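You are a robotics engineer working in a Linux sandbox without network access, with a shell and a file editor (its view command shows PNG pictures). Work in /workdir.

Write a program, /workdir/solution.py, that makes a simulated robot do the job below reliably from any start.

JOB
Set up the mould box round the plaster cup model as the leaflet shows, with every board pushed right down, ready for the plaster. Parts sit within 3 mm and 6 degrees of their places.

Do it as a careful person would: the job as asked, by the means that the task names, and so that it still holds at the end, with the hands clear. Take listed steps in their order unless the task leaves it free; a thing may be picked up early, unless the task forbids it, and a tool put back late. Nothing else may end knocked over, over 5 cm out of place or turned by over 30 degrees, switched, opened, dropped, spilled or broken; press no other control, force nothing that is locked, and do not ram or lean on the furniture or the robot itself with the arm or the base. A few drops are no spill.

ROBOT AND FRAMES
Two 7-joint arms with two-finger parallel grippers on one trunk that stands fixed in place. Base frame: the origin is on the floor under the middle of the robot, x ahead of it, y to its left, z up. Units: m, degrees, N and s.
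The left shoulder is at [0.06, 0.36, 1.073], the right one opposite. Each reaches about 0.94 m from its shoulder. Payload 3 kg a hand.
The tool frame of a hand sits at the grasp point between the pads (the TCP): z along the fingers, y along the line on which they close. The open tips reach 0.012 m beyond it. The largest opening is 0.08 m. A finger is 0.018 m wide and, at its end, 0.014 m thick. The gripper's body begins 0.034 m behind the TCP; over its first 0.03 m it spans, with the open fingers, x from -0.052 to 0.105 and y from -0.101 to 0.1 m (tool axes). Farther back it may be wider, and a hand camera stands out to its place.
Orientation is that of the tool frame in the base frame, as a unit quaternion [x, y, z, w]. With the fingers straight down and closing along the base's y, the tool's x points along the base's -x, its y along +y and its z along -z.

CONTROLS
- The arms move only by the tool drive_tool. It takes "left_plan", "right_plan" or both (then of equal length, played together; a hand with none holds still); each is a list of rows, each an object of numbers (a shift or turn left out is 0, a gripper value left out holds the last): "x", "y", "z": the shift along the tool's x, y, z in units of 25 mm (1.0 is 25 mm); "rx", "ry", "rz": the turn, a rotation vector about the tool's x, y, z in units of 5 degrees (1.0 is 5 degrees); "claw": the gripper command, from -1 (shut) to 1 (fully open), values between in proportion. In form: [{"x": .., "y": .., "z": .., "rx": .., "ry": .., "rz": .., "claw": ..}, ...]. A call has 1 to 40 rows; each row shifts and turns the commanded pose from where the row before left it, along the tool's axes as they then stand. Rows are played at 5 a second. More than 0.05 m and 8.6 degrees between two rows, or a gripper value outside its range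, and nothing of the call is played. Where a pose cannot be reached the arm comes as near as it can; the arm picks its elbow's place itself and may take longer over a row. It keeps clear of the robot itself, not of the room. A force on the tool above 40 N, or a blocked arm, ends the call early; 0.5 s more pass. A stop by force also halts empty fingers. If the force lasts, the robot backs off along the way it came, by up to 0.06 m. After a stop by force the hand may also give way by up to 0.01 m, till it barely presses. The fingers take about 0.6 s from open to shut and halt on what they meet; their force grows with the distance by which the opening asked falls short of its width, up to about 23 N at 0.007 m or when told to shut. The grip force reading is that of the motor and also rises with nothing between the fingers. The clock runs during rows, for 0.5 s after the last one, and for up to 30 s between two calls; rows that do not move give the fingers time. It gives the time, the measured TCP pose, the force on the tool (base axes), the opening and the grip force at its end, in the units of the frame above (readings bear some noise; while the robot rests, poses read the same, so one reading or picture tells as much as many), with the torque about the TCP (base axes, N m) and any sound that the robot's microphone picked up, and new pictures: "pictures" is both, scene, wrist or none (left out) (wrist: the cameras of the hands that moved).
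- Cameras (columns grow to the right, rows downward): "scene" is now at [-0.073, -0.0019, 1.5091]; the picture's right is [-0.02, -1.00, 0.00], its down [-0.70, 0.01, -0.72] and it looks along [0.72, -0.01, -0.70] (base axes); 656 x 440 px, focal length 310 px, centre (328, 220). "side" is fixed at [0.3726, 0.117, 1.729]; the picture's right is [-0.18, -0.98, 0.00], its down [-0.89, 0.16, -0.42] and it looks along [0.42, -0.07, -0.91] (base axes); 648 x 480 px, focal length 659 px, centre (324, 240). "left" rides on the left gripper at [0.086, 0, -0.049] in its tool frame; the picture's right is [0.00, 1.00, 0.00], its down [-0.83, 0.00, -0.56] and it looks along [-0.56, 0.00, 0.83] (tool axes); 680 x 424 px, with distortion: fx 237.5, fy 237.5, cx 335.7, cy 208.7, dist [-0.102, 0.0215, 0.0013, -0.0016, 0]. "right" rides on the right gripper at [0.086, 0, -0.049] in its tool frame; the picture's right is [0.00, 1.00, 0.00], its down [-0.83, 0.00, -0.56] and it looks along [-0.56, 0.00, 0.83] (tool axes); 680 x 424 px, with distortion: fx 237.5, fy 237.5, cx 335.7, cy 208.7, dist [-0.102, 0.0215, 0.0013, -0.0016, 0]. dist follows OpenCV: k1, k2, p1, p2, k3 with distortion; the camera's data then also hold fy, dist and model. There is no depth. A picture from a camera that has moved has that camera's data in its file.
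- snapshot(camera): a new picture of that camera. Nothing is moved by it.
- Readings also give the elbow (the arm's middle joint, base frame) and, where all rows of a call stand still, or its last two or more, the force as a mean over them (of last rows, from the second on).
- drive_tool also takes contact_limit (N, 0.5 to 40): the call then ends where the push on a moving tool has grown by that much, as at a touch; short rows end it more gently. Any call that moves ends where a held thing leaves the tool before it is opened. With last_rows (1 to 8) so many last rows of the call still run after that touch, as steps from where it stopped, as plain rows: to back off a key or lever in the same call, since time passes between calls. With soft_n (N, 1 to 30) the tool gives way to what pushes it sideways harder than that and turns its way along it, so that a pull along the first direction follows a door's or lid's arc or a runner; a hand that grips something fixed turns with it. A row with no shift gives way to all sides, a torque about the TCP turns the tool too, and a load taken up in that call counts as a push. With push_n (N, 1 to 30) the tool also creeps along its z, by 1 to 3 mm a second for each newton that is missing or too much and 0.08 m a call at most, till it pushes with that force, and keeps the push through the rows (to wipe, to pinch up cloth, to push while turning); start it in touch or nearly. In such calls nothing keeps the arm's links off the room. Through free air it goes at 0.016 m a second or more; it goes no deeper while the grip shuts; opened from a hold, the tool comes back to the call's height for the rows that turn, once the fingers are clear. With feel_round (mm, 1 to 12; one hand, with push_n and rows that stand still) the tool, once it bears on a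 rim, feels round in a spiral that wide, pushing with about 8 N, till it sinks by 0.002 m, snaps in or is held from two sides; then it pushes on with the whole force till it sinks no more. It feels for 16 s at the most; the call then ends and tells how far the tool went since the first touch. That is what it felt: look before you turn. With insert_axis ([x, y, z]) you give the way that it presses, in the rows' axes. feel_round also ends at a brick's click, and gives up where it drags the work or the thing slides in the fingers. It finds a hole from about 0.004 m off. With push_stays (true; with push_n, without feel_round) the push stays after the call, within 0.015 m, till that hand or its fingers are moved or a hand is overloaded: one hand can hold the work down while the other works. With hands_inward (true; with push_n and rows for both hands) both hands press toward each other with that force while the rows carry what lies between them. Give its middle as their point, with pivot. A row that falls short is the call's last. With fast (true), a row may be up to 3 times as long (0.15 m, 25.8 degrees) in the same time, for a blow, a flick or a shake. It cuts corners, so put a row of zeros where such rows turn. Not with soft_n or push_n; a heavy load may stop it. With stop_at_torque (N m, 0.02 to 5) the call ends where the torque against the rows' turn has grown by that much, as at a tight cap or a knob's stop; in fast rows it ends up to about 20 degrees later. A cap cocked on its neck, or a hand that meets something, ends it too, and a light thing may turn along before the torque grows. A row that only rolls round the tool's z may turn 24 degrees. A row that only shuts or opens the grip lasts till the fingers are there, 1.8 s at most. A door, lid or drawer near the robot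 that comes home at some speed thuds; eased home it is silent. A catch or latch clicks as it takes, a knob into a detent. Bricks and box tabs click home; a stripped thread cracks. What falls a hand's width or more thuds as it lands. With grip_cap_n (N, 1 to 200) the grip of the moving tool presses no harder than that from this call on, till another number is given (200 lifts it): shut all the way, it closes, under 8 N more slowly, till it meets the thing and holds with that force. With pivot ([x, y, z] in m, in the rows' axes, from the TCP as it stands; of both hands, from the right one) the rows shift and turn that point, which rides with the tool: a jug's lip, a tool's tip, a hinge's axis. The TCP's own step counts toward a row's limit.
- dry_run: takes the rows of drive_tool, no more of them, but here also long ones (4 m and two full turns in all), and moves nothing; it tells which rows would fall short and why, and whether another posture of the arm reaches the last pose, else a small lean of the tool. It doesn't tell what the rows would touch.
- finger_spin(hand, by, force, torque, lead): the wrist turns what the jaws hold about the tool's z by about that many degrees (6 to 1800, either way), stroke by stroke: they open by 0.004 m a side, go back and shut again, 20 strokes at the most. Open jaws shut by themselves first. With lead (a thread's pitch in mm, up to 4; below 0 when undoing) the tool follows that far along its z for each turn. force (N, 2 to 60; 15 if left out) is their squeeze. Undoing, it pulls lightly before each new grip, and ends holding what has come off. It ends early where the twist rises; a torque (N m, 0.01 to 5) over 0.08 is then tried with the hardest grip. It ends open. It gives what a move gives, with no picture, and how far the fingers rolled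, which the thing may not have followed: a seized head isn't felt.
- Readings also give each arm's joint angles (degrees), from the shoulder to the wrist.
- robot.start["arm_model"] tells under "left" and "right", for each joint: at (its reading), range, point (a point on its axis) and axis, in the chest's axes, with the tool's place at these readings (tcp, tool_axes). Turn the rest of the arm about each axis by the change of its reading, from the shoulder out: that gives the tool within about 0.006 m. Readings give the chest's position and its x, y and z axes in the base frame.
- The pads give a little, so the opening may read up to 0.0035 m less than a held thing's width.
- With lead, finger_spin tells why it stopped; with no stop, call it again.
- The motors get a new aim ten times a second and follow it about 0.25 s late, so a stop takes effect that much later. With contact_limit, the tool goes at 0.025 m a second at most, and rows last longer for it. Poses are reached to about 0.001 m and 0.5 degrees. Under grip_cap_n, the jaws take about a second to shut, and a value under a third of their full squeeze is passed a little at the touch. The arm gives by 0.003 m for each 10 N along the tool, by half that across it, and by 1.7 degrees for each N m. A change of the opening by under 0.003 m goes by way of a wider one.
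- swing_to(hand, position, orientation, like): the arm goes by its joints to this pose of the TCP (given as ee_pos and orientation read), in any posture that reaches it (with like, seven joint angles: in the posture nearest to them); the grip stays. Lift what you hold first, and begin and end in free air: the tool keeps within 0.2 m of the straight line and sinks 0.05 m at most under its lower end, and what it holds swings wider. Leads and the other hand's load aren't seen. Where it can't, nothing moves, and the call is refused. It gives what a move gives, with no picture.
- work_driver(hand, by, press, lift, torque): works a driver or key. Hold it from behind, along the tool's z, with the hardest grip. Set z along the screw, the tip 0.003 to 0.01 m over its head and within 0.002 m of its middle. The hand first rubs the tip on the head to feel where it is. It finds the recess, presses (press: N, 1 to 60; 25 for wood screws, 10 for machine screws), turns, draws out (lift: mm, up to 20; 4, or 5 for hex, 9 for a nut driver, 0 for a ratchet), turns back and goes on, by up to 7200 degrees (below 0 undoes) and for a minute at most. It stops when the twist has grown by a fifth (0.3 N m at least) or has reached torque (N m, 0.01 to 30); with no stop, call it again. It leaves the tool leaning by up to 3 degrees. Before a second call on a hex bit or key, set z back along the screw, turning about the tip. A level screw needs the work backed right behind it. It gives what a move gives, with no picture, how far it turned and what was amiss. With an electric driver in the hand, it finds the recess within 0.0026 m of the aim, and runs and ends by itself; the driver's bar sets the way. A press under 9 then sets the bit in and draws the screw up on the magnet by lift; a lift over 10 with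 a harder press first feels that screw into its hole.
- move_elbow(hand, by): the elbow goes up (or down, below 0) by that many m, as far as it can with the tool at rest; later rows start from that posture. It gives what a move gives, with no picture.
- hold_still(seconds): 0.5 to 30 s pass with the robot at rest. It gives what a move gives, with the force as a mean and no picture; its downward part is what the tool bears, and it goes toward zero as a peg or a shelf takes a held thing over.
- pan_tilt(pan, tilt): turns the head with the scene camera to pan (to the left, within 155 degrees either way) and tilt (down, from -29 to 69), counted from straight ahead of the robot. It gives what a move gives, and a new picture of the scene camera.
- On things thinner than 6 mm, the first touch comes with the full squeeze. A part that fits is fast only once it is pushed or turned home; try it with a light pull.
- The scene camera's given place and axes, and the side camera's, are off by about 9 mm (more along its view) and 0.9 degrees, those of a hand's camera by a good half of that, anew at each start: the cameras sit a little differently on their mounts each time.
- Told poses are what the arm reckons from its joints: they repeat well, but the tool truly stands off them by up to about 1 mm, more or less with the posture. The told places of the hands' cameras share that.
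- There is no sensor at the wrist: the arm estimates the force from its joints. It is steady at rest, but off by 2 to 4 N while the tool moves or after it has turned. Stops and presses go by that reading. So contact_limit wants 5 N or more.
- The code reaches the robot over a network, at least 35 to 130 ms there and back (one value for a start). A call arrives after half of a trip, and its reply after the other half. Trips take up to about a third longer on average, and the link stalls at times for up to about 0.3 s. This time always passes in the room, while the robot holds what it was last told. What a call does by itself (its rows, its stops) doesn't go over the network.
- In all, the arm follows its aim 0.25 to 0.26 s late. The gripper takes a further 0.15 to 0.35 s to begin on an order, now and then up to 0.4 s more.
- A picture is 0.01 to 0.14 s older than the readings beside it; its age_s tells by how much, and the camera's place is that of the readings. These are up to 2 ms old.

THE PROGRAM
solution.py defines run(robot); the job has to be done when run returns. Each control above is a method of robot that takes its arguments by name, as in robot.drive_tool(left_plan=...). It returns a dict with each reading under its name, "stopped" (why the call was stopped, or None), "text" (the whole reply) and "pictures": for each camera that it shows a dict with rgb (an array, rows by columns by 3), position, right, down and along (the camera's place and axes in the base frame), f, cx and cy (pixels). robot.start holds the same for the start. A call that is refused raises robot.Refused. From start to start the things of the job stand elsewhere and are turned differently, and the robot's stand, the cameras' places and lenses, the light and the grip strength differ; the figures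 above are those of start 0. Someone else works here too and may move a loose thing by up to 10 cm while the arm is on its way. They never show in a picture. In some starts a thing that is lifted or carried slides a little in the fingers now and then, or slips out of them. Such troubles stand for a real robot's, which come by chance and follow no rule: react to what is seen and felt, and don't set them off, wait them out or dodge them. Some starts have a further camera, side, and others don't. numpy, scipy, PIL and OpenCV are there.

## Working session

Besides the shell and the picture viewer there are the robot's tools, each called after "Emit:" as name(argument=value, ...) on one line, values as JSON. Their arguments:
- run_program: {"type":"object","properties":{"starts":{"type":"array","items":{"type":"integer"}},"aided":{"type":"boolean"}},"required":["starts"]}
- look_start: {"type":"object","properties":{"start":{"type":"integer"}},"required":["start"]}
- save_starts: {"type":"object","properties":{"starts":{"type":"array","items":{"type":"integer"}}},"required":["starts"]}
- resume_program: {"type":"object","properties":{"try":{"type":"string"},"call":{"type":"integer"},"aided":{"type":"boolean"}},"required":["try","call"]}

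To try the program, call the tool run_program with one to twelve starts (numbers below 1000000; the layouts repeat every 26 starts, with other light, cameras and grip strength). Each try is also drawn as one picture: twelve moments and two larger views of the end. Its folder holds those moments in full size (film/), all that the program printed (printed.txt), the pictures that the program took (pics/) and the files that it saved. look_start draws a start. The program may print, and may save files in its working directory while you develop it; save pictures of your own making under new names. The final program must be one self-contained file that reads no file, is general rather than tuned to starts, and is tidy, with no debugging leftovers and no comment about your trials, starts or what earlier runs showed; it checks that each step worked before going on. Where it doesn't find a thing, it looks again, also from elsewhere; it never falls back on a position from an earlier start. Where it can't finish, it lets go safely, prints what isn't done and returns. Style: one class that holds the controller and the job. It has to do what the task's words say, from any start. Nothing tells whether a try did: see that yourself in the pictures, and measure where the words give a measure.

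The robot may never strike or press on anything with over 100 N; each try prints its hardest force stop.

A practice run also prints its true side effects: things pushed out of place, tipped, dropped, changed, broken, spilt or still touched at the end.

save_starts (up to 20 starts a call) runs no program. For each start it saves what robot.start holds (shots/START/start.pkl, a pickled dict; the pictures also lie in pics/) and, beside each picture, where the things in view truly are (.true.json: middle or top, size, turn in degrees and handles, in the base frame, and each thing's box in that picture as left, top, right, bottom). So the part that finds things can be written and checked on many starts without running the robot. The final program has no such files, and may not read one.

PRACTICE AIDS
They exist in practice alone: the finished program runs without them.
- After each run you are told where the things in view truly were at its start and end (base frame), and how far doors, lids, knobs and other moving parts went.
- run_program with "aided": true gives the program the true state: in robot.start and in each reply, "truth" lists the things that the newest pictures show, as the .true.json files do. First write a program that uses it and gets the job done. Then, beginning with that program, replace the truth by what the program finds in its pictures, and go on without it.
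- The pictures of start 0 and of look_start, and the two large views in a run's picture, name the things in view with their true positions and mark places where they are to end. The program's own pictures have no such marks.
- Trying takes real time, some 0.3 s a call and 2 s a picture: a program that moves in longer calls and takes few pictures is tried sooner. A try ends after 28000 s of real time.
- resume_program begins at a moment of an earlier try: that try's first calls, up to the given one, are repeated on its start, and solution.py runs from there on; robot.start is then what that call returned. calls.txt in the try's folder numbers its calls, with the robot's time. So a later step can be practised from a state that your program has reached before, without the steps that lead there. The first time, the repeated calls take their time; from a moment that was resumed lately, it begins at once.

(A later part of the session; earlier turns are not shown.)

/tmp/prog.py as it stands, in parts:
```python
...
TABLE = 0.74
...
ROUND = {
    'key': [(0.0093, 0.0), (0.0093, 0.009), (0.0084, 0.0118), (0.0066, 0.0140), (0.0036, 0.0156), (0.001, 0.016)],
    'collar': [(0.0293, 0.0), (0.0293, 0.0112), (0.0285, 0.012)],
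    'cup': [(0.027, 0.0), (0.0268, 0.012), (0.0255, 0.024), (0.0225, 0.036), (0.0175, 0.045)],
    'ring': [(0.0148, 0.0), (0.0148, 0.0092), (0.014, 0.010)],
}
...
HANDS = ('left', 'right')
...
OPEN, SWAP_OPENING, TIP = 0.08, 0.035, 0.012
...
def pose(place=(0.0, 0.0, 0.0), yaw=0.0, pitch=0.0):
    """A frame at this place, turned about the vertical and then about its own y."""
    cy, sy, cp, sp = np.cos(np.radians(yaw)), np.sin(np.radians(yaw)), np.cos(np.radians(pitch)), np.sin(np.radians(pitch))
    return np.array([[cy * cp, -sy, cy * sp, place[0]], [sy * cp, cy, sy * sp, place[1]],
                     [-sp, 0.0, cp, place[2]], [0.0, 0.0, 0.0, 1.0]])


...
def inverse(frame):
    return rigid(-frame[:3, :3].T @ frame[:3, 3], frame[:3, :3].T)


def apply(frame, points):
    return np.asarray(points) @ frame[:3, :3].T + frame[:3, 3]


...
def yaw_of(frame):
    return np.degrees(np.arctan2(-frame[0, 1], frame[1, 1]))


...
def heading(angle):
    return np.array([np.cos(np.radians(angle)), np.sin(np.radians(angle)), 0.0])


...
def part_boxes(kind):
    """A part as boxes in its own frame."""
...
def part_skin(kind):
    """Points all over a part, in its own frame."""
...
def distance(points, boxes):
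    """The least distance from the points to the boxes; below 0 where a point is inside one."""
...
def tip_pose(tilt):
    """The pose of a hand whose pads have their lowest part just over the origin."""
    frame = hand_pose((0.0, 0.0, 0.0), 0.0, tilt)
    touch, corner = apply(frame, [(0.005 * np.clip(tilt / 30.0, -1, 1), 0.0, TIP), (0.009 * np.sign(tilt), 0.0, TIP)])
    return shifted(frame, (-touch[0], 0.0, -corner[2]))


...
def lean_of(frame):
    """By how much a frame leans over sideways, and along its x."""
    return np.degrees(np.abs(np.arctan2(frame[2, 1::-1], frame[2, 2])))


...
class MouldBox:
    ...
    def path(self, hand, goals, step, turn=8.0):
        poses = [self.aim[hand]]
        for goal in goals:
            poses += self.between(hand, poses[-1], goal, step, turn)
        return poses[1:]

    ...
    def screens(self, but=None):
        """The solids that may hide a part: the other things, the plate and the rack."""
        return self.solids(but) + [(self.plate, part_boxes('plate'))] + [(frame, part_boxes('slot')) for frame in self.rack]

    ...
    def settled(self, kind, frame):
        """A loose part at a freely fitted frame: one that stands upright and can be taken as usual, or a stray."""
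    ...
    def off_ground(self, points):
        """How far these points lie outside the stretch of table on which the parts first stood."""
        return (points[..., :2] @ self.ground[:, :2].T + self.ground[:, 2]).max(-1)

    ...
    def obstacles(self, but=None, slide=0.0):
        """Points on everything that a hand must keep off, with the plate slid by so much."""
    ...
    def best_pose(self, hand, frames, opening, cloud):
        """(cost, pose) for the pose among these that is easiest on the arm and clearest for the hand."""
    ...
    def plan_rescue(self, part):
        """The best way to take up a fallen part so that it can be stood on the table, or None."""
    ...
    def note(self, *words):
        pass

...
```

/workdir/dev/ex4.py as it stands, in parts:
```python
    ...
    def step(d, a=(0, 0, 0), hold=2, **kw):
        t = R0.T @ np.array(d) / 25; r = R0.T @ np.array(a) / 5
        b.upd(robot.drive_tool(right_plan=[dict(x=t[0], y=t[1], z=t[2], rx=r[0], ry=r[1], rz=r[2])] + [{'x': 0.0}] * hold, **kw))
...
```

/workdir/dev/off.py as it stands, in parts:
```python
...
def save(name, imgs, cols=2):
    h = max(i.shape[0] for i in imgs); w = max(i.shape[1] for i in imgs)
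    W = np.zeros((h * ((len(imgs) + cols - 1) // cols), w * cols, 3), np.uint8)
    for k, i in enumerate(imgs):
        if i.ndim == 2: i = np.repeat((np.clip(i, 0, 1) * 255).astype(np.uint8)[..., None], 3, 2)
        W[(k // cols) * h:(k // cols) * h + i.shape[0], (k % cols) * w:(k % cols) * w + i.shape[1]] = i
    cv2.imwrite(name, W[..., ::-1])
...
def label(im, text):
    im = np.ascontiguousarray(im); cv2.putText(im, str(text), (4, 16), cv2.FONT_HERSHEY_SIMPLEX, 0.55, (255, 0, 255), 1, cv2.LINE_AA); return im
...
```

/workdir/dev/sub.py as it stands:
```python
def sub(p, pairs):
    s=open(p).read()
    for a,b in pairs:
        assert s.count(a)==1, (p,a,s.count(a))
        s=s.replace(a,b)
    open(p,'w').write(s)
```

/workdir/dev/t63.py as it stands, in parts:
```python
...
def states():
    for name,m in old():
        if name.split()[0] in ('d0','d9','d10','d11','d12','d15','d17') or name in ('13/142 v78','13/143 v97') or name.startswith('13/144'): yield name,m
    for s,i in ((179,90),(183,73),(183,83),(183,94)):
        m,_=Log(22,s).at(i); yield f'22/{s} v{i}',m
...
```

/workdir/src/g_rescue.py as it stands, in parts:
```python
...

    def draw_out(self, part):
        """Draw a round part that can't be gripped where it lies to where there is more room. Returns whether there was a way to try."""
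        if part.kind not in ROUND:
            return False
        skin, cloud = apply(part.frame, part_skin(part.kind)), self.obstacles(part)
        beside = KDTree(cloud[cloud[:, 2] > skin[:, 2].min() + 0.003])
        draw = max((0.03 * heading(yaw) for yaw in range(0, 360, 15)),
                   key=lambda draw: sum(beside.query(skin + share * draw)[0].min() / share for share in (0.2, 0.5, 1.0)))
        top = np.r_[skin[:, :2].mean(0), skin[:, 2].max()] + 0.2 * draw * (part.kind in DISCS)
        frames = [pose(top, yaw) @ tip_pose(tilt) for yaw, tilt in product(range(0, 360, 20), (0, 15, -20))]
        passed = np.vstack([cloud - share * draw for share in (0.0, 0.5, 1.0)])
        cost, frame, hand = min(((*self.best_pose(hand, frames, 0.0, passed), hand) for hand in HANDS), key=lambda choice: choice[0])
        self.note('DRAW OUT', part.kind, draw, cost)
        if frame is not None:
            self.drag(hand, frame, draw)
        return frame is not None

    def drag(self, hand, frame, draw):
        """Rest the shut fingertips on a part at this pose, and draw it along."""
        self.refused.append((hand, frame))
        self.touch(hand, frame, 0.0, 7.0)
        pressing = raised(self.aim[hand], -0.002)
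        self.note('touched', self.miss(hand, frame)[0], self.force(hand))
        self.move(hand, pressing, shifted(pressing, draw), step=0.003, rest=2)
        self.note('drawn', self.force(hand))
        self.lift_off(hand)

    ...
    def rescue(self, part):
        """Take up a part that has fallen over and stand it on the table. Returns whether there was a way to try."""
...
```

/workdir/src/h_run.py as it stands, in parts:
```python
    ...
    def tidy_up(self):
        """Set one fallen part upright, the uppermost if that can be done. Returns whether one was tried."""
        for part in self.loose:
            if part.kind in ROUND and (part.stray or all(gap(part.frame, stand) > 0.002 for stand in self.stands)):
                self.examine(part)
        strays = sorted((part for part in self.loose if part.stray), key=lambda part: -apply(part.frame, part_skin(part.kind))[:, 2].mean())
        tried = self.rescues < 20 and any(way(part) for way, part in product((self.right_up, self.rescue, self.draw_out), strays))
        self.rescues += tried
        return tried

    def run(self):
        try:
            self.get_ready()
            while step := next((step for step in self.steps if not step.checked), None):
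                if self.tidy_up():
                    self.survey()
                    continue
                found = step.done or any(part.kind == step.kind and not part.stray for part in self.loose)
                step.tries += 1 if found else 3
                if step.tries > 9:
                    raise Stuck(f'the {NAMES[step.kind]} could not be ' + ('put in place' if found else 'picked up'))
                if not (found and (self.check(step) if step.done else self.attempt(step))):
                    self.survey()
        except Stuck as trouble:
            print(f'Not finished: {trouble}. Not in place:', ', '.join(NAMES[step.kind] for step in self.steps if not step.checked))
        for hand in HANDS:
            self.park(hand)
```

```bash
cd /workdir && cat src/c_vision.py
```

```text
    # ------------------------------------------------------------------ cameras

    @staticmethod
    def told_camera(picture):
        axes = Rotation.from_matrix(np.c_[picture['right'], picture['down'], picture['along']]).as_matrix()
        return rigid(picture['position'], axes)

    def make_view(self, camera, picture):
        view = Record(camera=camera, rgb=picture['rgb'], told=self.told_camera(picture),
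                      focal=np.array([picture['f'], picture.get('fy', picture['f'])]),
                      centre=np.array([picture['cx'], picture['cy']]),
                      dist=np.array(picture.get('dist', np.zeros(5)), float), tool=None, colours={})
        if camera in HANDS:
            view.tool, view.opening = self.tool(camera), self.opening(camera)
        return view

    def look(self, camera):
        return self.make_view(camera, self.call('snapshot', camera=camera)['pictures'][camera])

    def camera_pose(self, view):
        return view.told if view.tool is None else view.tool @ self.mount[view.camera]

    def eye(self, view):
        return self.camera_pose(view)[:3, 3]

    def project(self, view, points, camera=None):
        """Pixels of base-frame points; what is behind or far beside the camera lands outside the picture."""
        local = apply(inverse(self.camera_pose(view) if camera is None else camera), points)
        depth = np.maximum(local[..., 2], 1e-6)
        x, y = np.clip(local[..., 0] / depth, -3, 3), np.clip(local[..., 1] / depth, -3, 3)
        k1, k2, p1, p2, k3 = view.dist
        r2 = x * x + y * y
        gain = 1 + r2 * (k1 + r2 * (k2 + r2 * k3))
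        bent = np.stack([x * gain + 2 * p1 * x * y + p2 * (r2 + 2 * x * x),
                         y * gain + p1 * (r2 + 2 * y * y) + 2 * p2 * x * y], -1)
        return bent * view.focal + view.centre

    def rays(self, view, pixels):
        """Unit directions in the base frame through these pixels."""
        lens = np.array([[view.focal[0], 0, view.centre[0]], [0, view.focal[1], view.centre[1]], [0, 0, 1]])
        flat = cv2.undistortPointsIter(np.array(pixels, float).reshape(-1, 1, 2), lens, view.dist, None, None,
                                       (cv2.TERM_CRITERIA_COUNT, 30, 0))[:, 0]
        return unit(np.c_[flat, np.ones(len(flat))]) @ self.camera_pose(view)[:3, :3].T

    def clear_pixels(self, view, bodies=()):
        """1 where the picture shows the room, 0 on the hand itself and on these clouds of points."""
        mask = np.ones(view.rgb.shape[:2], np.float32)
        if view.tool is not None:
            bodies = [*bodies] + [apply(view.tool, box_skin(np.array(low) - 0.003, np.array(high) + 0.003, 0.01))
                                  for low, high in finger_boxes(view.opening) + body_boxes()[:1]]
        for body in bodies:
            ahead = apply(inverse(self.camera_pose(view)), body)
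            body = body[np.hypot(*ahead[:, :2].T) < 2.6 * ahead[:, 2]]
            if len(body):
                cv2.fillConvexPoly(mask, cv2.convexHull(self.project(view, body).round().astype(np.int32)), 0.0)
        return mask

    @staticmethod
    def grid(middle, half, cell, height):
        """Points of a level square, as rows along y and columns along x."""
        steps = np.arange(-round(half / cell), round(half / cell) + 1) * cell
        x, y = np.meshgrid(middle[0] + steps, middle[1] + steps)
        return np.stack([x, y, np.full_like(x, height)], -1)

    def sample(self, view, points, *images):
        """The images' values where these gridded points appear; 0 outside the picture."""
        pixels = self.project(view, points).astype(np.float32)
        return [cv2.remap(image, pixels[..., 0], pixels[..., 1], cv2.INTER_LINEAR) for image in images]

    def measure_white(self, view, middle):
        """The table's colour in this camera, against which the others are judged."""
        pixels, = self.sample(view, self.grid(middle, 0.2, 0.005, TABLE), view.rgb.astype(np.float32))
        pixels = pixels[pixels.sum(-1) > 0]
        bright = pixels[pixels.min(1) > 0.75 * np.percentile(pixels.min(1), 90)]
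        return np.median(bright, axis=0)

    def colour(self, view, name):
        """How much each pixel looks like the named material, from 0 to 1."""
        if name not in view.colours:
            rgb = cv2.GaussianBlur(view.rgb.astype(np.float32), (0, 0), 0.7) / self.white[view.camera].astype(np.float32)
            red, _, blue = np.moveaxis(np.log((rgb + 0.04) / (rgb[..., 1:2] + 0.04)), -1, 0)
            # Where the red channel is at its limit, a warm colour is redder than it reads.
            red += ramp(view.rgb[..., 0], 245.0, 253.0) * np.maximum(np.minimum(-0.6 * blue, 0.13) - red, 0.0)
            view.colours[name] = MATERIALS[name](red, blue, rgb.max(-1)).astype(np.float32)
        return view.colours[name]

    # ------------------------------------------------------------------ fitting models to pictures

    def find_edges(self, view, frame, edges, shape, reach):
        """Look across each edge of a model for the picture's: (which are in view, how plain each is, pixels, normals).

        If the shape has a material, the edge is one at which that ends or has a crease; if not, one that gets brighter.
        """
        points, tangents, outward, creases = edges
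        points, tangents, outward = apply(frame, points), tangents @ frame[:3, :3].T, outward @ frame[:3, :3].T
        pixels = self.project(view, points)
        along = unit(self.project(view, points + 1e-4 * tangents) - pixels)
        normal = np.c_[along[:, 1], -along[:, 0]]
        normal *= np.sign(((self.project(view, points + 1e-4 * unit(outward)) - pixels) * normal).sum(1))[:, None]
        steps = np.arange(-reach - 2.0, reach + 2.01, 0.5)
        spots = pixels[:, None, None] + steps[:, None, None] * normal[:, None, None] \
            + np.array([-1.0, 0.0, 1.0])[:, None] * along[:, None, None]

        def across(image):
            return map_coordinates(image, (spots[..., 1], spots[..., 0]), order=1, mode='nearest').mean(2)

        smooth = cv2.GaussianBlur(view.rgb.astype(np.float32), (0, 0), 0.8)
        profile = np.stack([across(smooth[..., channel]) for channel in range(3)], -1)
        slope = (profile[:, 2:] - profile[:, :-2]) / (profile.mean((1, 2))[:, None, None] + 20.0)
        slope = gaussian_filter(slope, (0, 1.0, 0), mode='nearest')[:, 3:-3]
        if shape.material is None:
            strength = slope.mean(-1)
            score = np.sqrt(np.maximum(strength, 0.0))
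        else:
            strength = np.linalg.norm(slope, axis=-1) / np.sqrt(3)
            match = across(self.colour(view, shape.material))
            inner, outer = match[:, :-8], match[:, 8:]
            score = np.sqrt(strength) * np.where(creases[:, None], 0.4 + 0.4 * np.maximum(inner, outer),
                                                 (0.4 + 0.6 * inner) * (1.0 - 0.6 * outer))
        steps = steps[4:-4]
        peak = (strength[:, 1:-1] >= strength[:, 2:]) & (strength[:, 1:-1] > strength[:, :-2])
        score = score[:, 1:-1] * peak * (1.0 - 0.5 * (steps[1:-1] / reach) ** 2)
        each, best = np.arange(len(points)), score.argmax(1) + 1
        before, top, after = (strength[each, best + side] for side in (-1, 0, 1))
        offset = steps[best] + 0.25 * (before - after) / np.minimum(before - 2 * top + after, -1e-9)
        size = np.array(view.rgb.shape[1::-1])
        hand = [(view.tool, finger_boxes(view.opening) + body_boxes()[:1])]
        seen = ((pixels > 4) & (pixels < size - 5)).all(1) & ~hidden(self.eye(view), points, hand + shape.screens, 0.001)
        plain = score.max(1) * (seen & (score.max(1) > 0.05) & (top > 0.012))
        return seen, plain, pixels + offset[:, None] * normal, normal

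    def fit(self, views, place, shapes, spread, reaches, mounts=None):
        """Fit a model to the pictures.

        place(numbers) is the model's pose, and mounts(numbers) the camera's pose on the hand if that is sought too.
        spread tells how far the numbers may be from 0. Returns them, the share of the edges in view that fit,
        and how plain those are that run across the model's length.
        """
        spread = np.array(spread)
        numbers = np.zeros(len(spread))
        for reach in reaches:
            found, marks = [], []
            for view, shape in product(views, shapes):
                frame = place(numbers) @ shape.offset
                points, tangents, *_ = edges = shape.edges(apply(inverse(frame), self.eye(view)))
                seen, plain, pixels, normal = self.find_edges(view, frame, edges, shape, reach)
                good = plain > 0
                found.append((view, apply(shape.offset, points[good]), pixels[good], normal[good]))
                marks.append(np.c_[plain, np.abs(tangents[:, 0]) < 0.5][seen])

            def errors(scaled):
                frame = place(scaled * spread)
                mount = mounts and mounts(scaled * spread)
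                return np.concatenate([
                    ((self.project(view, apply(frame, points), None if mount is None else view.tool @ mount) - pixels)
                     * normal).sum(1) for view, points, pixels, normal in found])

            scale = max(0.5, reach / 5)

            def softened(scaled):
                error = errors(scaled) / scale
                return np.r_[np.sign(error) * np.sqrt(np.log1p(error ** 2)), scaled]

            numbers = least_squares(softened, numbers / spread, max_nfev=25).x * spread
            if mounts:
                self.mount[views[0].camera] = mounts(numbers)
        close = np.abs(errors(numbers / spread)) < 1.0
        plain, crosswise = np.vstack(marks).T
        return Record(numbers=numbers, frame=place(numbers), count=int(close.sum()), share=close.sum() / max(len(plain), 1),
                      ends=(plain * crosswise)[plain > 0][close].sum() / max(crosswise.sum(), 8))

    # ------------------------------------------------------------------ the plate

    def spot_plate(self, view):
        """Where a green square of the plate's size lies on the table in a far view, or None."""
        cell, middle = 0.006, np.array([0.65, 0.0, TABLE])
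        points = self.grid(middle, 0.7, cell, PLATE_TOP)
        self.white[view.camera] = np.median(view.rgb[view.rgb.min(-1) > np.percentile(view.rgb.min(-1), 80)], axis=0)
        green, = self.sample(view, points, self.colour(view, 'plate'))
        best = (0.35, None)
        for yaw in range(0, 90, 10):
            far = np.abs(apply(pose(yaw=-yaw), self.grid((0, 0), 0.18, cell, 0.0))).max(-1)
            inside, around = far < PLATE_HALF, (far > PLATE_HALF + 0.015) & (far < PLATE_HALF + 0.045)
            score = cv2.filter2D(green, -1, (inside / inside.sum() - around / around.sum()).astype(np.float32))
            if score.max() > best[0]:
                best = (score.max(), pose(points.reshape(-1, 3)[score.argmax()] - (0, 0, PLATE_THICK), yaw))
        return best[1]

    def search_plate(self, view, guess, span, yaws, lifts=(0.0,)):
        """The pose near the guess at which the plate's edges best meet those of the picture."""
        cell = 0.001
        green = self.colour(view, 'plate')
        shade = np.log(cv2.GaussianBlur(view.rgb[..., 1].astype(np.float32), (0, 0), 0.7) + 15.0)
        near_green = cv2.dilate(cv2.GaussianBlur(green, (0, 0), 1.0), np.ones((5, 5))) * self.clear_pixels(view)
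        points, _, outward, _ = plate_edges(apply(inverse(guess), self.eye(view)))
        seen = ~hidden(self.eye(view), apply(guess, points), self.solids(), 0.001)
        best = (-np.inf, guess)
        for lift in lifts:
            level = self.grid(guess[:3, 3], span + 0.13, cell, guess[2, 3] + PLATE_THICK + lift)
            flat, weight = self.sample(view, level, shade, near_green)
            slopes = np.gradient(cv2.GaussianBlur(flat, (0, 0), 1.0))[::-1]
            damp = cv2.erode(weight, np.ones((2, 2))) / (np.hypot(*slopes) + 0.04)
            slopes = [cv2.GaussianBlur(slope * damp, (0, 0), 1.0) for slope in slopes]
            for yaw in yaws:
                turn = pose(yaw=yaw_of(guess) + yaw)
                column, row = (apply(turn, points[seen])[:, :2] / cell + 130).round().astype(int).T
                score = 0.0
                for slope, lean in zip(slopes, apply(turn, outward[seen]).T):
                    kernel = np.zeros((261, 261), np.float32)
                    np.add.at(kernel, (row, column), lean)
                    score = score + cv2.matchTemplate(slope, kernel, cv2.TM_CCORR)
                if score.max() > best[0]:
                    row, column = np.unravel_index(score.argmax(), score.shape)
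                    best = (score.max(), shifted(turn, level[row + 130, column + 130] - (0, 0, PLATE_THICK)))
        return best[1]

    def fit_plate(self, view, guess, held=()):
        """Fit the plate together with the boards that stand in it."""
        self.plate = guess
        shapes = [shape_of('plate', self.solids() + list(held))]
        shapes += [shape_of(step.kind, self.solids(step) + list(held) + [(guess, part_boxes('plate'))], step.seat)
                   for step in self.steps if step.done and step.kind in BOARD]
        return self.fit([view], lambda n: shifted(guess, n[:3]) @ pose(yaw=n[3]), shapes, (0.01, 0.01, 0.0003, 3.0), (4, 2.5, 2))

    def follow_plate(self, view, held=()):
        """Bring the plate's pose up to date from one picture. Returns whether it was seen."""
        before = self.plate
        for span, yaws in ((0.0, ()), (0.02, np.arange(-6, 6.1, 2)), (0.13, np.arange(-45, 45, 3))):
            self.plate = before
            fit = self.fit_plate(view, self.search_plate(view, before, span, yaws) if span else before, held)
            if fit.share > 0.62 and fit.count > 50:
                self.plate = fit.frame
                return True
        self.plate = before
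        return False

    def calibrate(self, views):
        """Find how a hand's camera truly sits, from its views of the plate. Returns whether they all agree."""
        hand = views[0].camera
        told, start = self.told_mount[hand], self.plate
        shapes, sightings = [shape_of('plate', self.solids())], []
        for view in views:
            rough = self.search_plate(view, start, 0.05, np.arange(-4.5, 4.6, 1.5), np.arange(-0.03, 0.031, 0.005))
            fit = self.fit([view], lambda n: rough @ nudge(n), shapes, (0.01, 0.01, 0.01, 0.02, 0.02, 0.05), (5, 3, 2))
            if fit.share < 0.5 or fit.count < 80:
                return False
            sightings.append((view, inverse(view.tool @ told) @ fit.frame))
        marks = corners((-0.07, -0.07, PLATE_THICK), (0.07, 0.07, PLATE_THICK))

        def plate(n):
            return shifted(pose((*start[:2, 3], TABLE), yaw_of(start) + n[3]), n[:3])

        def errors(n):
            gaps = [apply(view.tool @ told @ nudge(n[4:]) @ seen, marks) - apply(plate(n), marks) for view, seen in sightings]
            return np.r_[np.ravel(gaps) / 0.001, n[2] / 0.0005, n[4:] / 0.01]

        first = least_squares(errors, np.zeros(10), loss='soft_l1', x_scale=0.01).x
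        self.mount[hand] = told @ nudge(first[4:])
        fit = self.fit(views, lambda n: plate(np.r_[first[:2] + n[:2], n[2], first[3] + n[3]]),
                       shapes, (0.01, 0.01, 0.0001, 3.0) + (0.01,) * 6, (4, 2.5, 2),
                       mounts=lambda n: told @ nudge(first[4:] + n[4:]))
        self.plate = fit.frame
        return fit.share > 0.7 and all(gap(self.fit_plate(view, fit.frame).frame, fit.frame) < 0.001 for view in views)
```

```bash
cd /workdir && cp -r src /tmp/src_ctx4 && cat dev/t63.py && cat dev/off.py && cat dev/vw.py && ls runs* tries* 2>/dev/null | head; ls
```

```text
from off import *
from t54 import states as old
def states():
    for name,m in old():
        if name.split()[0] in ('d0','d9','d10','d11','d12','d15','d17') or name in ('13/142 v78','13/143 v97') or name.startswith('13/144'): yield name,m
    for s,i in ((179,90),(183,73),(183,83),(183,94)):
        m,_=Log(22,s).at(i); yield f'22/{s} v{i}',m
if __name__=='__main__':
  keep=[]
  for name,m in states():
    m.reachable=lambda *a: True; m.refused=[]
    for p in m.loose:
        if p.stray and m.settled(p.kind,p.frame).stray and (not hasattr(m,'only') or any(np.allclose(f,p.frame) for f in m.only)):
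            if m.plan_rescue(p): print(name,p.kind,'has plan'); continue
            loose=m.loose; out=[]
            own=apply(p.frame,part_skin(p.kind))
            for q in loose:
                if q is not p and KDTree(own).query(apply(q.frame,part_skin(q.kind)))[0].min()<.05:
                    m.loose=[x for x in loose if x is not q]; a=bool(m.plan_rescue(p)); m.loose=loose
                    out.append((q.kind,a,bool(m.plan_rescue(q))))
            m.loose=[p]; alone=bool(m.plan_rescue(p)); m.loose=loose
            pl=m.plate; m.plate=shifted(pl,(0,.3,0)); noplate=bool(m.plan_rescue(p)); m.plate=pl
            print(name,p.kind,'lean %.0f %.0f'%tuple(lean_of(p.frame)),'mid',own.mean(0).round(3),'z %.3f %.3f'%(own[:,2].min(),own[:,2].max()),'without (kind, helps, can take)',out,'alone',alone,'no plate',noplate,flush=True)
import os, sys, pickle, json, glob, time
os.system('cat /workdir/src/*.py > /tmp/prog.py')
sys.path.insert(0, '/tmp')
from prog import *
np.set_printoptions(precision=4, suppress=True, linewidth=160)
STARTS = [0, 1, 4, 8, 11, 12, 14, 18, 20, 21, 22, 24]
def load(s, run='007'):
    log = pickle.load(open(f'/workdir/runs/{run}_start{s}/log.pkl', 'rb'))
    for v in log['views']: v.colours = {}
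    m = MouldBox(Record(start=log['start']))
    return m, log
def truth(s):
    out = {}
    for f in glob.glob(f'/workdir/shots/{s%26}/pics/*.true.json'):
        for t in json.load(open(f))['things']:
            out[(t['name'], tuple(t['centre']))] = t
    return [t for t in out.values() if 'foot_top_z' in t]
def draw(m, view, pts, col=(255, 0, 255), img=None, sc=2):
    if img is None: img = cv2.resize(view.rgb, None, fx=sc, fy=sc, interpolation=cv2.INTER_CUBIC)
    for p in m.project(view, pts):
        q = (p + 0.5) * sc - 0.5
        if abs(q).max() < 1e4: cv2.circle(img, (int(round(q[0])), int(round(q[1]))), 1, col, -1)
    return img
def save(name, imgs, cols=2):
    h = max(i.shape[0] for i in imgs); w = max(i.shape[1] for i in imgs)
    W = np.zeros((h * ((len(imgs) + cols - 1) // cols), w * cols, 3), np.uint8)
    for k, i in enumerate(imgs):
        if i.ndim == 2: i = np.repeat((np.clip(i, 0, 1) * 255).astype(np.uint8)[..., None], 3, 2)
        W[(k // cols) * h:(k // cols) * h + i.shape[0], (k % cols) * w:(k % cols) * w + i.shape[1]] = i
    cv2.imwrite(name, W[..., ::-1])
def loadcal(s):
    m, log = load(s)
    c = pickle.load(open('/workdir/dev/cal.pkl', 'rb'))[s]
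    m.mount, m.white, m.plate = c['mount'], c['white'], c['plate']['left']
    return m, log

NAME = {'key': 'mould key', 'collar': 'pouring collar', 'cup': 'plaster cup model', 'ring': 'foot ring', 'pale': 'pale cottle board', 'dark': 'dark cottle board', 'bar': 'bridge bar'}
def true_parts(s):
    return [Record(kind=k, frame=pose((*t['centre'][:2], t['foot_top_z'][0]), t['yaw'] if k in BOARD else 0), seat=None) for k, n in NAME.items() for t in truth(s) if t['name'] == n]
class Log:
    def __init__(self, run, s):
        d = pickle.load(open(f'/workdir/runs/{int(run):03d}_start{s}/log.pkl', 'rb'))
        self.d, self.log, self.start = d, d['log'], d['start']
    def at(self, i):
        import copy
        e = self.log[i]; m = MouldBox(Record(start=self.start))
        vars(m).update(copy.deepcopy(e['state'])); m.clutter = e['clutter']
        for st in m.steps: st.checked = getattr(st, 'checked', st.done)
        if self.d.get('backdrop') is not None and m.middle is not None:
            m.table_map = m.grid(m.middle, MAP_HALF, MAP_CELL, TABLE); m.backdrop = self.d['backdrop'] if m.ground is not None else None
        v = copy.copy(e['view']); v.colours = {}
        if v.tool is not None:
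            h = v.camera
            m.reading[h + '_ee_pos'] = v.tool[:3, 3]; m.reading[h + '_orientation'] = Rotation.from_matrix(v.tool[:3, :3]).as_quat(); m.reading[h + '_opening'] = v.opening
        return m, v
def label(im, text):
    im = np.ascontiguousarray(im); cv2.putText(im, str(text), (4, 16), cv2.FONT_HERSHEY_SIMPLEX, 0.55, (255, 0, 255), 1, cv2.LINE_AA); return im
def overlay(m, v, kind, frame, solids=(), sc=4, pad=14, reach=2, shapes=None, box=None):
    P = []; im = cv2.resize(v.rgb, None, fx=sc, fy=sc, interpolation=cv2.INTER_CUBIC)
    im = (255 * (im / 255.0) ** 0.7).astype(np.uint8)
    for sh, mat in shapes or [(shape_of(kind, []).edges, shape_of(kind, []).material)]:
        p, tg, o, cr = sh(apply(inverse(frame), m.eye(v))); R = frame[:3, :3].T
        seen, good, px, nrm = m.find_edges(v, frame, (p, tg, o, cr), Record(screens=list(solids), material=mat), reach)
        mp = m.project(v, apply(frame, p)); P.append(mp[seen])
        for q, col in [(q, (255, 0, 255)) for q in mp[seen]] + [(q, (0, 255, 0)) for q in px[good > 0]]:
            cv2.circle(im, tuple(((q + .5) * sc - .5).round().astype(int).tolist()), 1, col, -1)
    P = np.vstack(P); lo = np.maximum(P.min(0) - pad, 0).astype(int) * sc; hi = (P.max(0) + pad).astype(int) * sc
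    if box: lo, hi = np.array(box[:2]) * sc, np.array(box[2:]) * sc
    return im[lo[1]:hi[1], lo[0]:hi[0]]
def upgrade(L, m):
    """give a state from an older log what get_ready now notes"""
    m.random=np.random.default_rng(0); m.table_map=m.grid(m.middle,MAP_HALF,MAP_CELL,TABLE)
    i=next(j for j,e in enumerate(L.log) if e['state']['loose'])
    f,_=L.at(i); f.table_map=m.table_map
    f.note_surroundings([L.at(j)[1] for j in range(i-5,i)])
    m.rack,m.ground,m.backdrop=f.rack,f.ground,f.backdrop
    return f
# usage: vw.py run start cols scale idx[@l,t,r,b]...
from off import *
L = Log(sys.argv[1], sys.argv[2]); ims = []
for a in sys.argv[5:]:
    i, _, box = a.partition('@'); im = L.log[int(i)]['view'].rgb
    if box: l, t, r, b = map(int, box.split(',')); im = im[t:b, l:r]
    sc = float(sys.argv[4]); ims.append(label(cv2.resize(im, None, fx=sc, fy=sc, interpolation=cv2.INTER_CUBIC if sc > 1 else cv2.INTER_AREA), i))
save('/tmp/m.png', ims, int(sys.argv[3]))
runs:
003_start0
004_start8
005_start0
006_start0
007_start0
007_start1
007_start11
007_start12
007_start14
__pycache__
build.sh
dev
pics
runs
shots
solution.py
src
start0
summ.py
```

```bash
cd /workdir && cat > /tmp/ed40.py <<'EOF'
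import sys; sys.path.insert(0,'/workdir/dev')
from sub import sub
s=open('/workdir/src/g_rescue.py').read()
a=s.index("    def draw_out(self, part):"); b=s.index("    def drag(self, hand, frame, draw):")
new='''    def way_out(self, part):
        """The short, level shift that gives a part the most room without driving it into anything."""
        skin, cloud = apply(part.frame, part_skin(part.kind)), self.obstacles(part)
        beside = KDTree(cloud[cloud[:, 2] > skin[:, 2].min() + 0.003])

        def gaps(shift):
            return np.array([distance(apply(inverse(at), skin + shift + (0.0, 0.0, 0.002)), boxes) for at, boxes in self.screens(part)])

        def merit(draw):
            room = sum(beside.query(skin + share * draw)[0].min() / share for share in (0.2, 0.5, 1.0))
            driven_in = sum(np.minimum(gaps(share * draw) - touching, 0.0).sum() for share in (0.15, 0.3, 0.6, 1.0))
            return room + 2.0 * beside.query(skin + draw)[0].mean() + 10.0 * driven_in - 2.0 * max(self.off_ground(skin.mean(0) + draw), 0.0)

        touching = np.minimum(gaps(0.0), 0.0)
        return max(((0.03 if part.kind in ROUND else 0.045) * heading(yaw_of(self.rack[0]) + yaw) for yaw in range(0, 360, 15)), key=merit)

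    def draw_out(self, part):
        """Draw a part that can't be gripped where it lies to where there is more room. Returns whether there was a way to try."""
        skin, cloud, draw = apply(part.frame, part_skin(part.kind)), self.obstacles(part), self.way_out(part)
        passed = np.vstack([cloud - share * draw for share in (0.0, 0.5, 1.0)])
        middle = (skin.min(0) + skin.max(0)) / 2
        for ahead in {'key': (0.0,), 'cup': (0.0,), 'collar': (0.2,), 'ring': (0.2,)}.get(part.kind, (0.4, 0.8, 0.0, 1.2, -0.5, -1.0)):
            spot = (middle + ahead * draw)[:2]
            under = skin[np.linalg.norm(skin[:, :2] - spot, axis=1) < 0.014]
            if not len(under):
                continue
            top = np.r_[spot, under[:, 2].max()]
            frames = [pose(top, yaw) @ tip_pose(tilt) for yaw, tilt in product(range(0, 360, 20), (0, 15, -20))]
            around = np.vstack([passed, skin[skin[:, 2] > top[2] + 0.004]])
            cost, frame, hand = min(((*self.best_pose(hand, frames, 0.0, around), hand) for hand in HANDS), key=lambda choice: choice[0])
            self.note('DRAW OUT', part.kind, draw, ahead, cost)
            if frame is not None:
                self.drag(hand, frame, draw)
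                return True
        return False

    def free_up(self, part):
        """Take away a loose part that stands close to a fallen one. Returns whether there was a way to try."""
        skin = KDTree(apply(part.frame, part_skin(part.kind)))
        rooms = [(skin.query(apply(other.frame, part_skin(other.kind)))[0].min(), other) for other in self.loose if not other.stray]
        return any(self.rescue(other) for room, other in sorted(rooms, key=lambda pair: pair[0]) if room < 0.05)

'''
open('/workdir/src/g_rescue.py','w').write(s[:a]+new+s[b:])
sub('/workdir/src/h_run.py',[("product((self.right_up, self.rescue, self.draw_out), strays)","product((self.right_up, self.rescue, self.free_up, self.draw_out), strays)")])
EOF
python /tmp/ed40.py && cd dev && cat > t64.py <<'EOF'
from off import *
from t63 import states
ims=[]
for name,m in states():
    m.reachable=lambda *a: True; m.refused=[]
    for p in m.loose:
        if p.stray and m.settled(p.kind,p.frame).stray and (not hasattr(m,'only') or any(np.allclose(f,p.frame) for f in m.only)):
            if m.plan_rescue(p): continue
            got=[]
            m.drag=lambda h,f,d: got.append((h,f,d)); m.note=lambda *a: None
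            t=time.time(); ok=m.draw_out(p); d=m.way_out(p)
            print(name,p.kind,'lean %.0f %.0f'%tuple(lean_of(p.frame)),ok,d,got and got[0][0],'%.1fs'%(time.time()-t),flush=True)
            im=np.full((330,400,3),255,np.uint8); c=apply(p.frame,part_skin(p.kind)).mean(0)
            def px(q): return (int(200-(q[1]-c[1])*1000),int(165-(q[0]-c[0])*1000))
            cl=m.obstacles(p)
            for q in cl[np.argsort(cl[:,2])]:
                g=int(np.clip(220-(q[2]-TABLE)*2200,0,255)); cv2.circle(im,px(q),2,(g,g,g),-1)
            sk=apply(p.frame,part_skin(p.kind))
            for q in sk[np.argsort(sk[:,2])]:
                g=int(np.clip((q[2]-TABLE)*2800,0,255)); cv2.circle(im,px(q),1,(g,0,255-g),-1)
            o=apply(got[0][1],(0,0,TIP)) if got else c
            cv2.arrowedLine(im,px(o),px(o+d),(0,200,0) if got else (255,128,0),2)
            ims.append(label(im,name+' '+p.kind))
save('/tmp/m.png',ims,4)
EOF
python t64.py
```

```text
d0 11/128 v67 dark lean 25 14 True [-0.0424 -0.0152  0.    ] right 1.2s
d9 11/132 v64 pale lean 89 86 True [ 0.04   -0.0206  0.    ] left 1.4s
d9 11/132 v64 dark lean 51 2 True [0.0206 0.04   0.    ] right 1.4s
d10 11/132 v75 pale lean 89 85 True [ 0.04   -0.0206  0.    ] left 1.4s
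d10 11/132 v75 dark lean 51 2 True [0.0206 0.04   0.    ] right 1.3s
d11 11/133 v60 dark lean 113 178 True [ 0.0415 -0.0174  0.    ] right 1.1s
d12 11/133 v71 dark lean 115 180 True [ 0.017  -0.0417  0.    ] right 1.3s
d15 11/135 v91 dark lean 90 90 True [-0.0101 -0.0439  0.    ] right 1.5s
d17 11/135 v113 bar lean 92 171 True [ 0.0132 -0.043   0.    ] right 0.4s
13/142 v78 dark lean 91 159 True [-0.045 -0.     0.   ] right 1.3s
13/143 v97 pale lean 29 0 True [-0.042  -0.0161  0.    ] right 1.4s
13/144 v81 pale lean 17 13 True [-0.0428 -0.014   0.    ] right 1.8s
13/144 v87 bar lean 0 14 False [0.0428 0.014  0.    ] [] 0.7s
22/179 v90 dark lean 124 179 True [-0.0443 -0.008   0.    ] right 1.4s
22/179 v90 dark lean 8 1 True [ 0.0448 -0.0037  0.    ] right 1.4s
22/183 v73 pale lean 83 62 True [0.0418 0.0166 0.    ] left 1.5s
22/183 v83 pale lean 86 72 True [0.0418 0.0166 0.    ] left 1.5s
22/183 v94 pale lean 89 67 True [0.0447 0.0052 0.    ] left 1.3s
```

View /tmp/m.png

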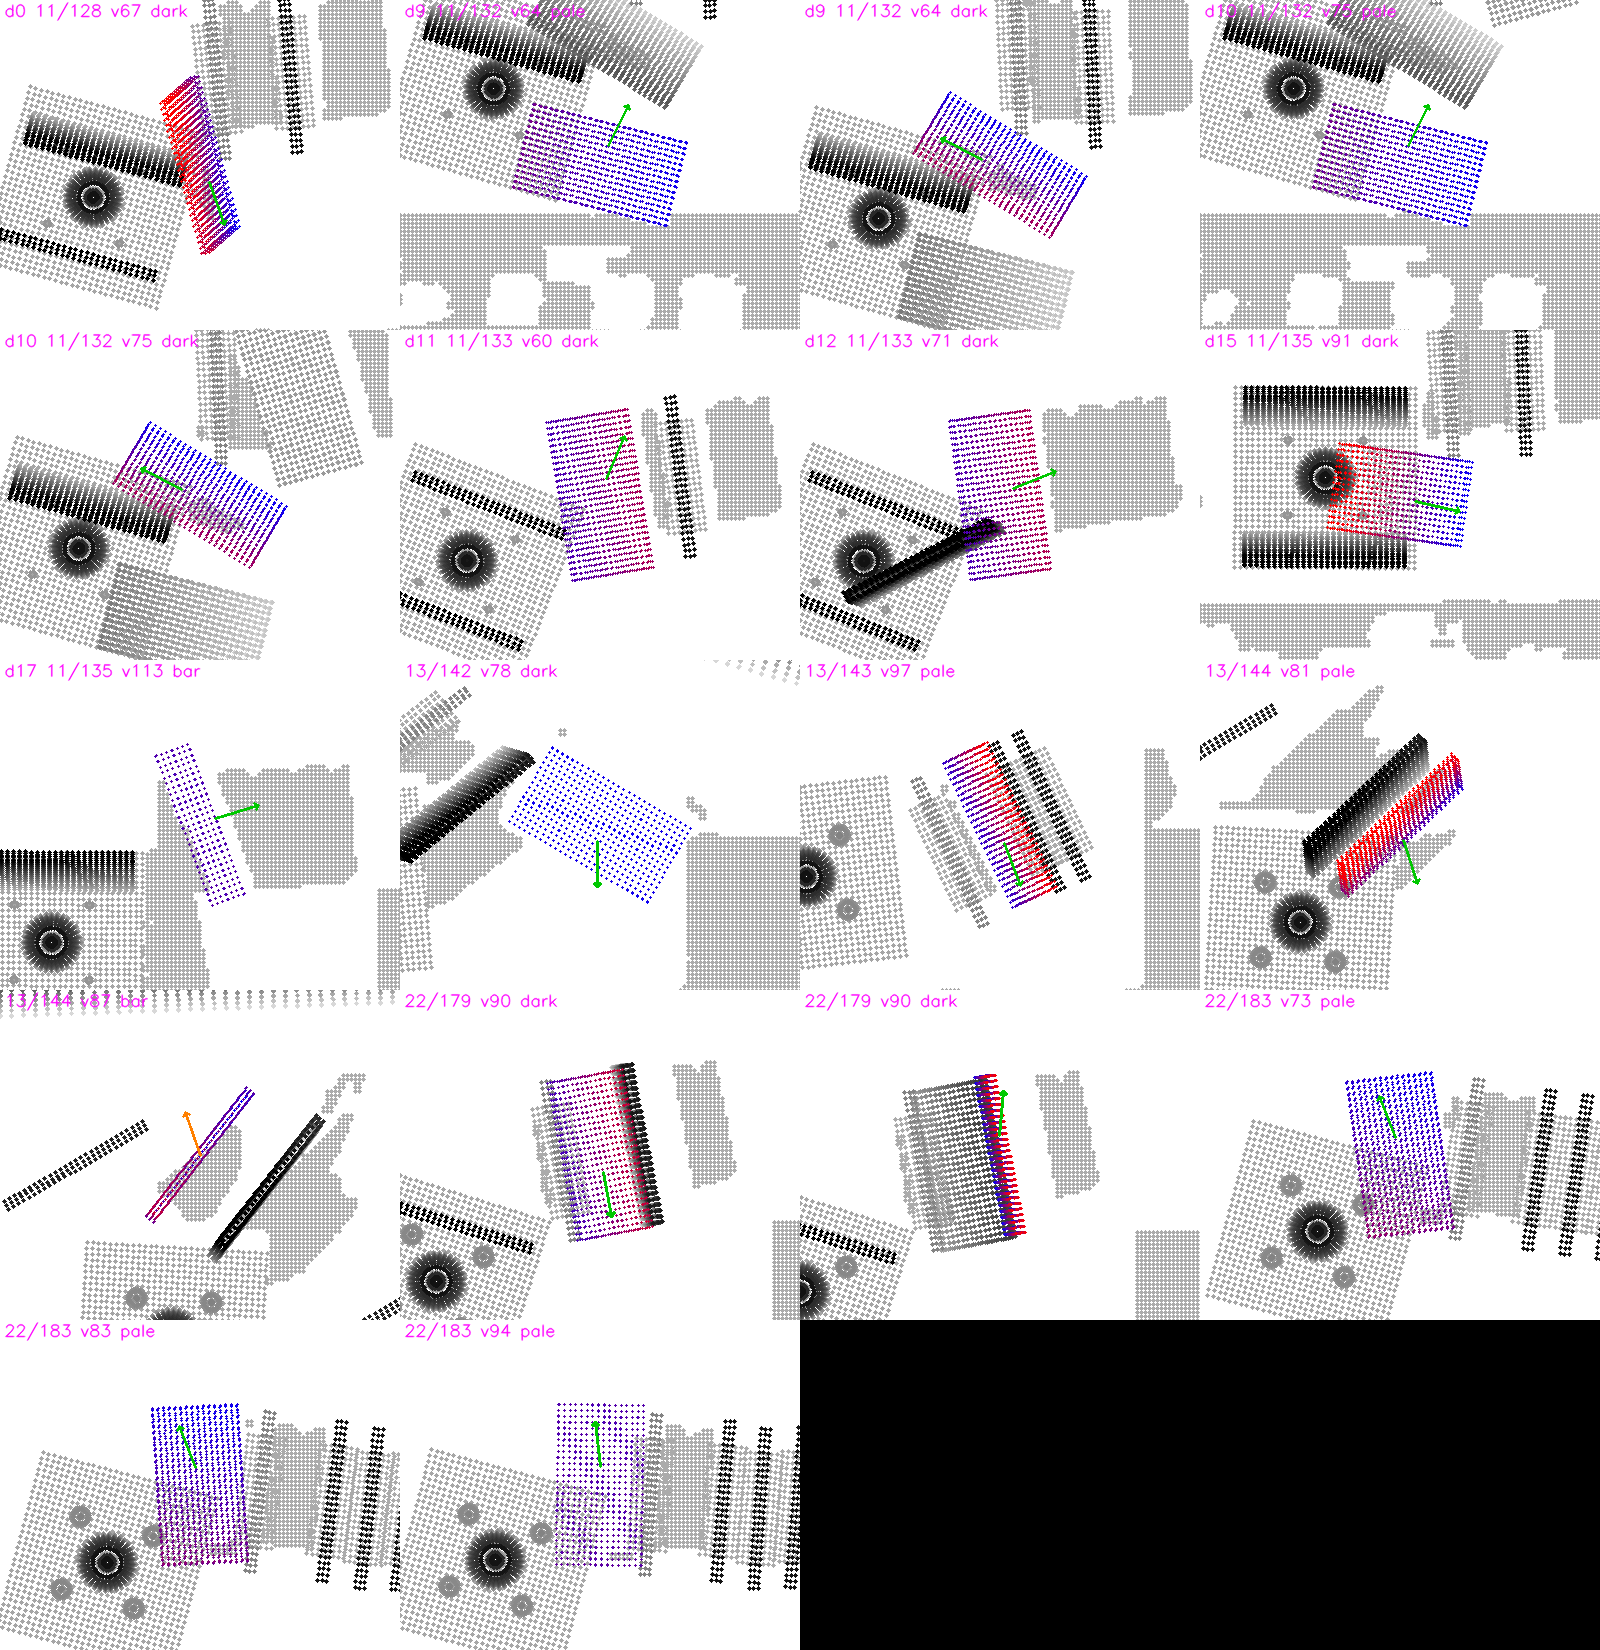

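```bash
cd /workdir && cat > /tmp/ed41.py <<'EOF'
import sys; sys.path.insert(0,'/workdir/dev')
from sub import sub
sub('/workdir/src/h_run.py',[("""    def run(self):
""","""    def covered(self, step):
        \"\"\"Whether a fallen part lies in the way of a step.\"\"\"
        seat = inverse(self.plate @ step.seat)
        return any(distance(apply(seat @ part.frame, part_skin(part.kind)) * (1, 1, 0), part_boxes(step.kind)) < 0.001
                   for part in self.loose if part.stray)

    def run(self):
"""),
("""                found = step.done or any(part.kind == step.kind and not part.stray for part in self.loose)
""","""                found = step.done or not self.covered(step) and any(part.kind == step.kind and not part.stray for part in self.loose)
""")])
EOF
python /tmp/ed41.py && cd dev && python mkresume.py 22 183 72 && cat nt.sh
```

```text
2234 solution.py
call 294
#!/bin/bash
# usage: nt.sh run start [from-pattern] : the notes without the chatter
f=$(printf "/workdir/runs/%03d_start%s/notes.txt" $1 $2)
awk -v p="${3:-DROPPED}" '/\[view/{v=$2;next} $0~p{on=1} on{print "v" v, $0}' $f | grep -v " spot \| racked \| in place \| plate True\| held \| taken \[\| hover .* \[\| verified True\|force on the tool changed\|free fit" | sed 's/np.float64//g; s/  */ /g; s/\([0-9]\.[0-9][0-9][0-9]\)[0-9]*/\1/g' | cut -c1-${4:-260}
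```

Emit:
resume_program(try="022_start183", call=294, aided=true)

```text
start 183: the program ran to its end; ended at 1245 s after 398 calls; force stops 0; side effects: none; picture: runs/023_start183/film.png
truly, at the start (base frame, m): casting plate middle [0.79, 0.072, 0.769], turned -101.0 degrees; mould key middle [0.719, 0.254, 0.748], turned -71.0 degrees; mould key middle [0.86, 0.272, 0.748], turned -127.0 degrees; mould key middle [0.727, 0.212, 0.748], turned -98.0 degrees; mould key middle [0.885, 0.213, 0.748], turned -73.0 degrees; pouring collar middle [0.599, 0.184, 0.746], turned -87.0 degrees; plaster cup model middle [0.629, 0.106, 0.766], turned -80.0 degrees; foot ring middle [0.618, -0.041, 0.745], turned -75.0 degrees; pale cottle board middle [0.729, -0.121, 0.788], turned -8.0 degrees; dark cottle board middle [0.723, -0.157, 0.788], turned -8.0 degrees; pale cottle board middle [0.718, -0.194, 0.788], turned -8.0 degrees; dark cottle board middle [0.713, -0.23, 0.788], turned -8.0 degrees; bridge bar middle [0.734, -0.084, 0.763], turned -8.0 degrees; board rack middle [0.723, -0.157, 0.751], turned -98.0 degrees; colour pot middle [0.715, 0.392, 0.75], turned -84.0 degrees; colour pot middle [0.805, 0.39, 0.75], turned -84.0 degrees
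truly, at the end (base frame, m): casting plate middle [0.661, 0.064, 0.769], turned -105.0 degrees; mould key middle [0.688, 0.019, 0.772], turned -80.0 degrees; mould key middle [0.617, 0.038, 0.772], turned 129.0 degrees; mould key middle [0.707, 0.09, 0.772], turned -114.0 degrees; mould key middle [0.635, 0.109, 0.772], turned -134.0 degrees; pouring collar middle [0.662, 0.064, 0.77], turned -116.0 degrees; plaster cup model middle [0.661, 0.064, 0.802], turned -121.0 degrees; foot ring middle [0.662, 0.064, 0.826], turned -74.0 degrees; pale cottle board middle [0.862, 0.02, 0.744], turned 13.0 degrees; dark cottle board middle [0.723, -0.157, 0.788], turned -8.0 degrees; pale cottle board middle [0.719, 0.049, 0.801], turned 75.0 degrees; dark cottle board middle [0.713, -0.23, 0.788], turned -8.0 degrees; bridge bar middle [0.734, -0.084, 0.763], turned -8.0 degrees; brown mailer right front ear middle [0.616, 0.547, 0.741], turned to -0.0 degrees (shut 90.0, open 0.0); colour pot middle [0.715, 0.392, 0.75], turned -84.0 degrees; brown mailer right inner wall middle [0.697, 0.484, 0.741], turned to 0.0 degrees (shut 90.0, open 0.0)
truly, parts that move: brown mailer right front ear turns from 90 (shut) to 0 (open) degrees: -0 at the start, -0 to -0 on the way, -0 at the end; brown mailer right inner wall turns from 90 (shut) to 0 (open) degrees: 0 at the start, 0 to 0 on the way, 0 at the end
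Not finished: the pale board could not be picked up. Not in place: pale board, dark board, dark board, bridge bar
```

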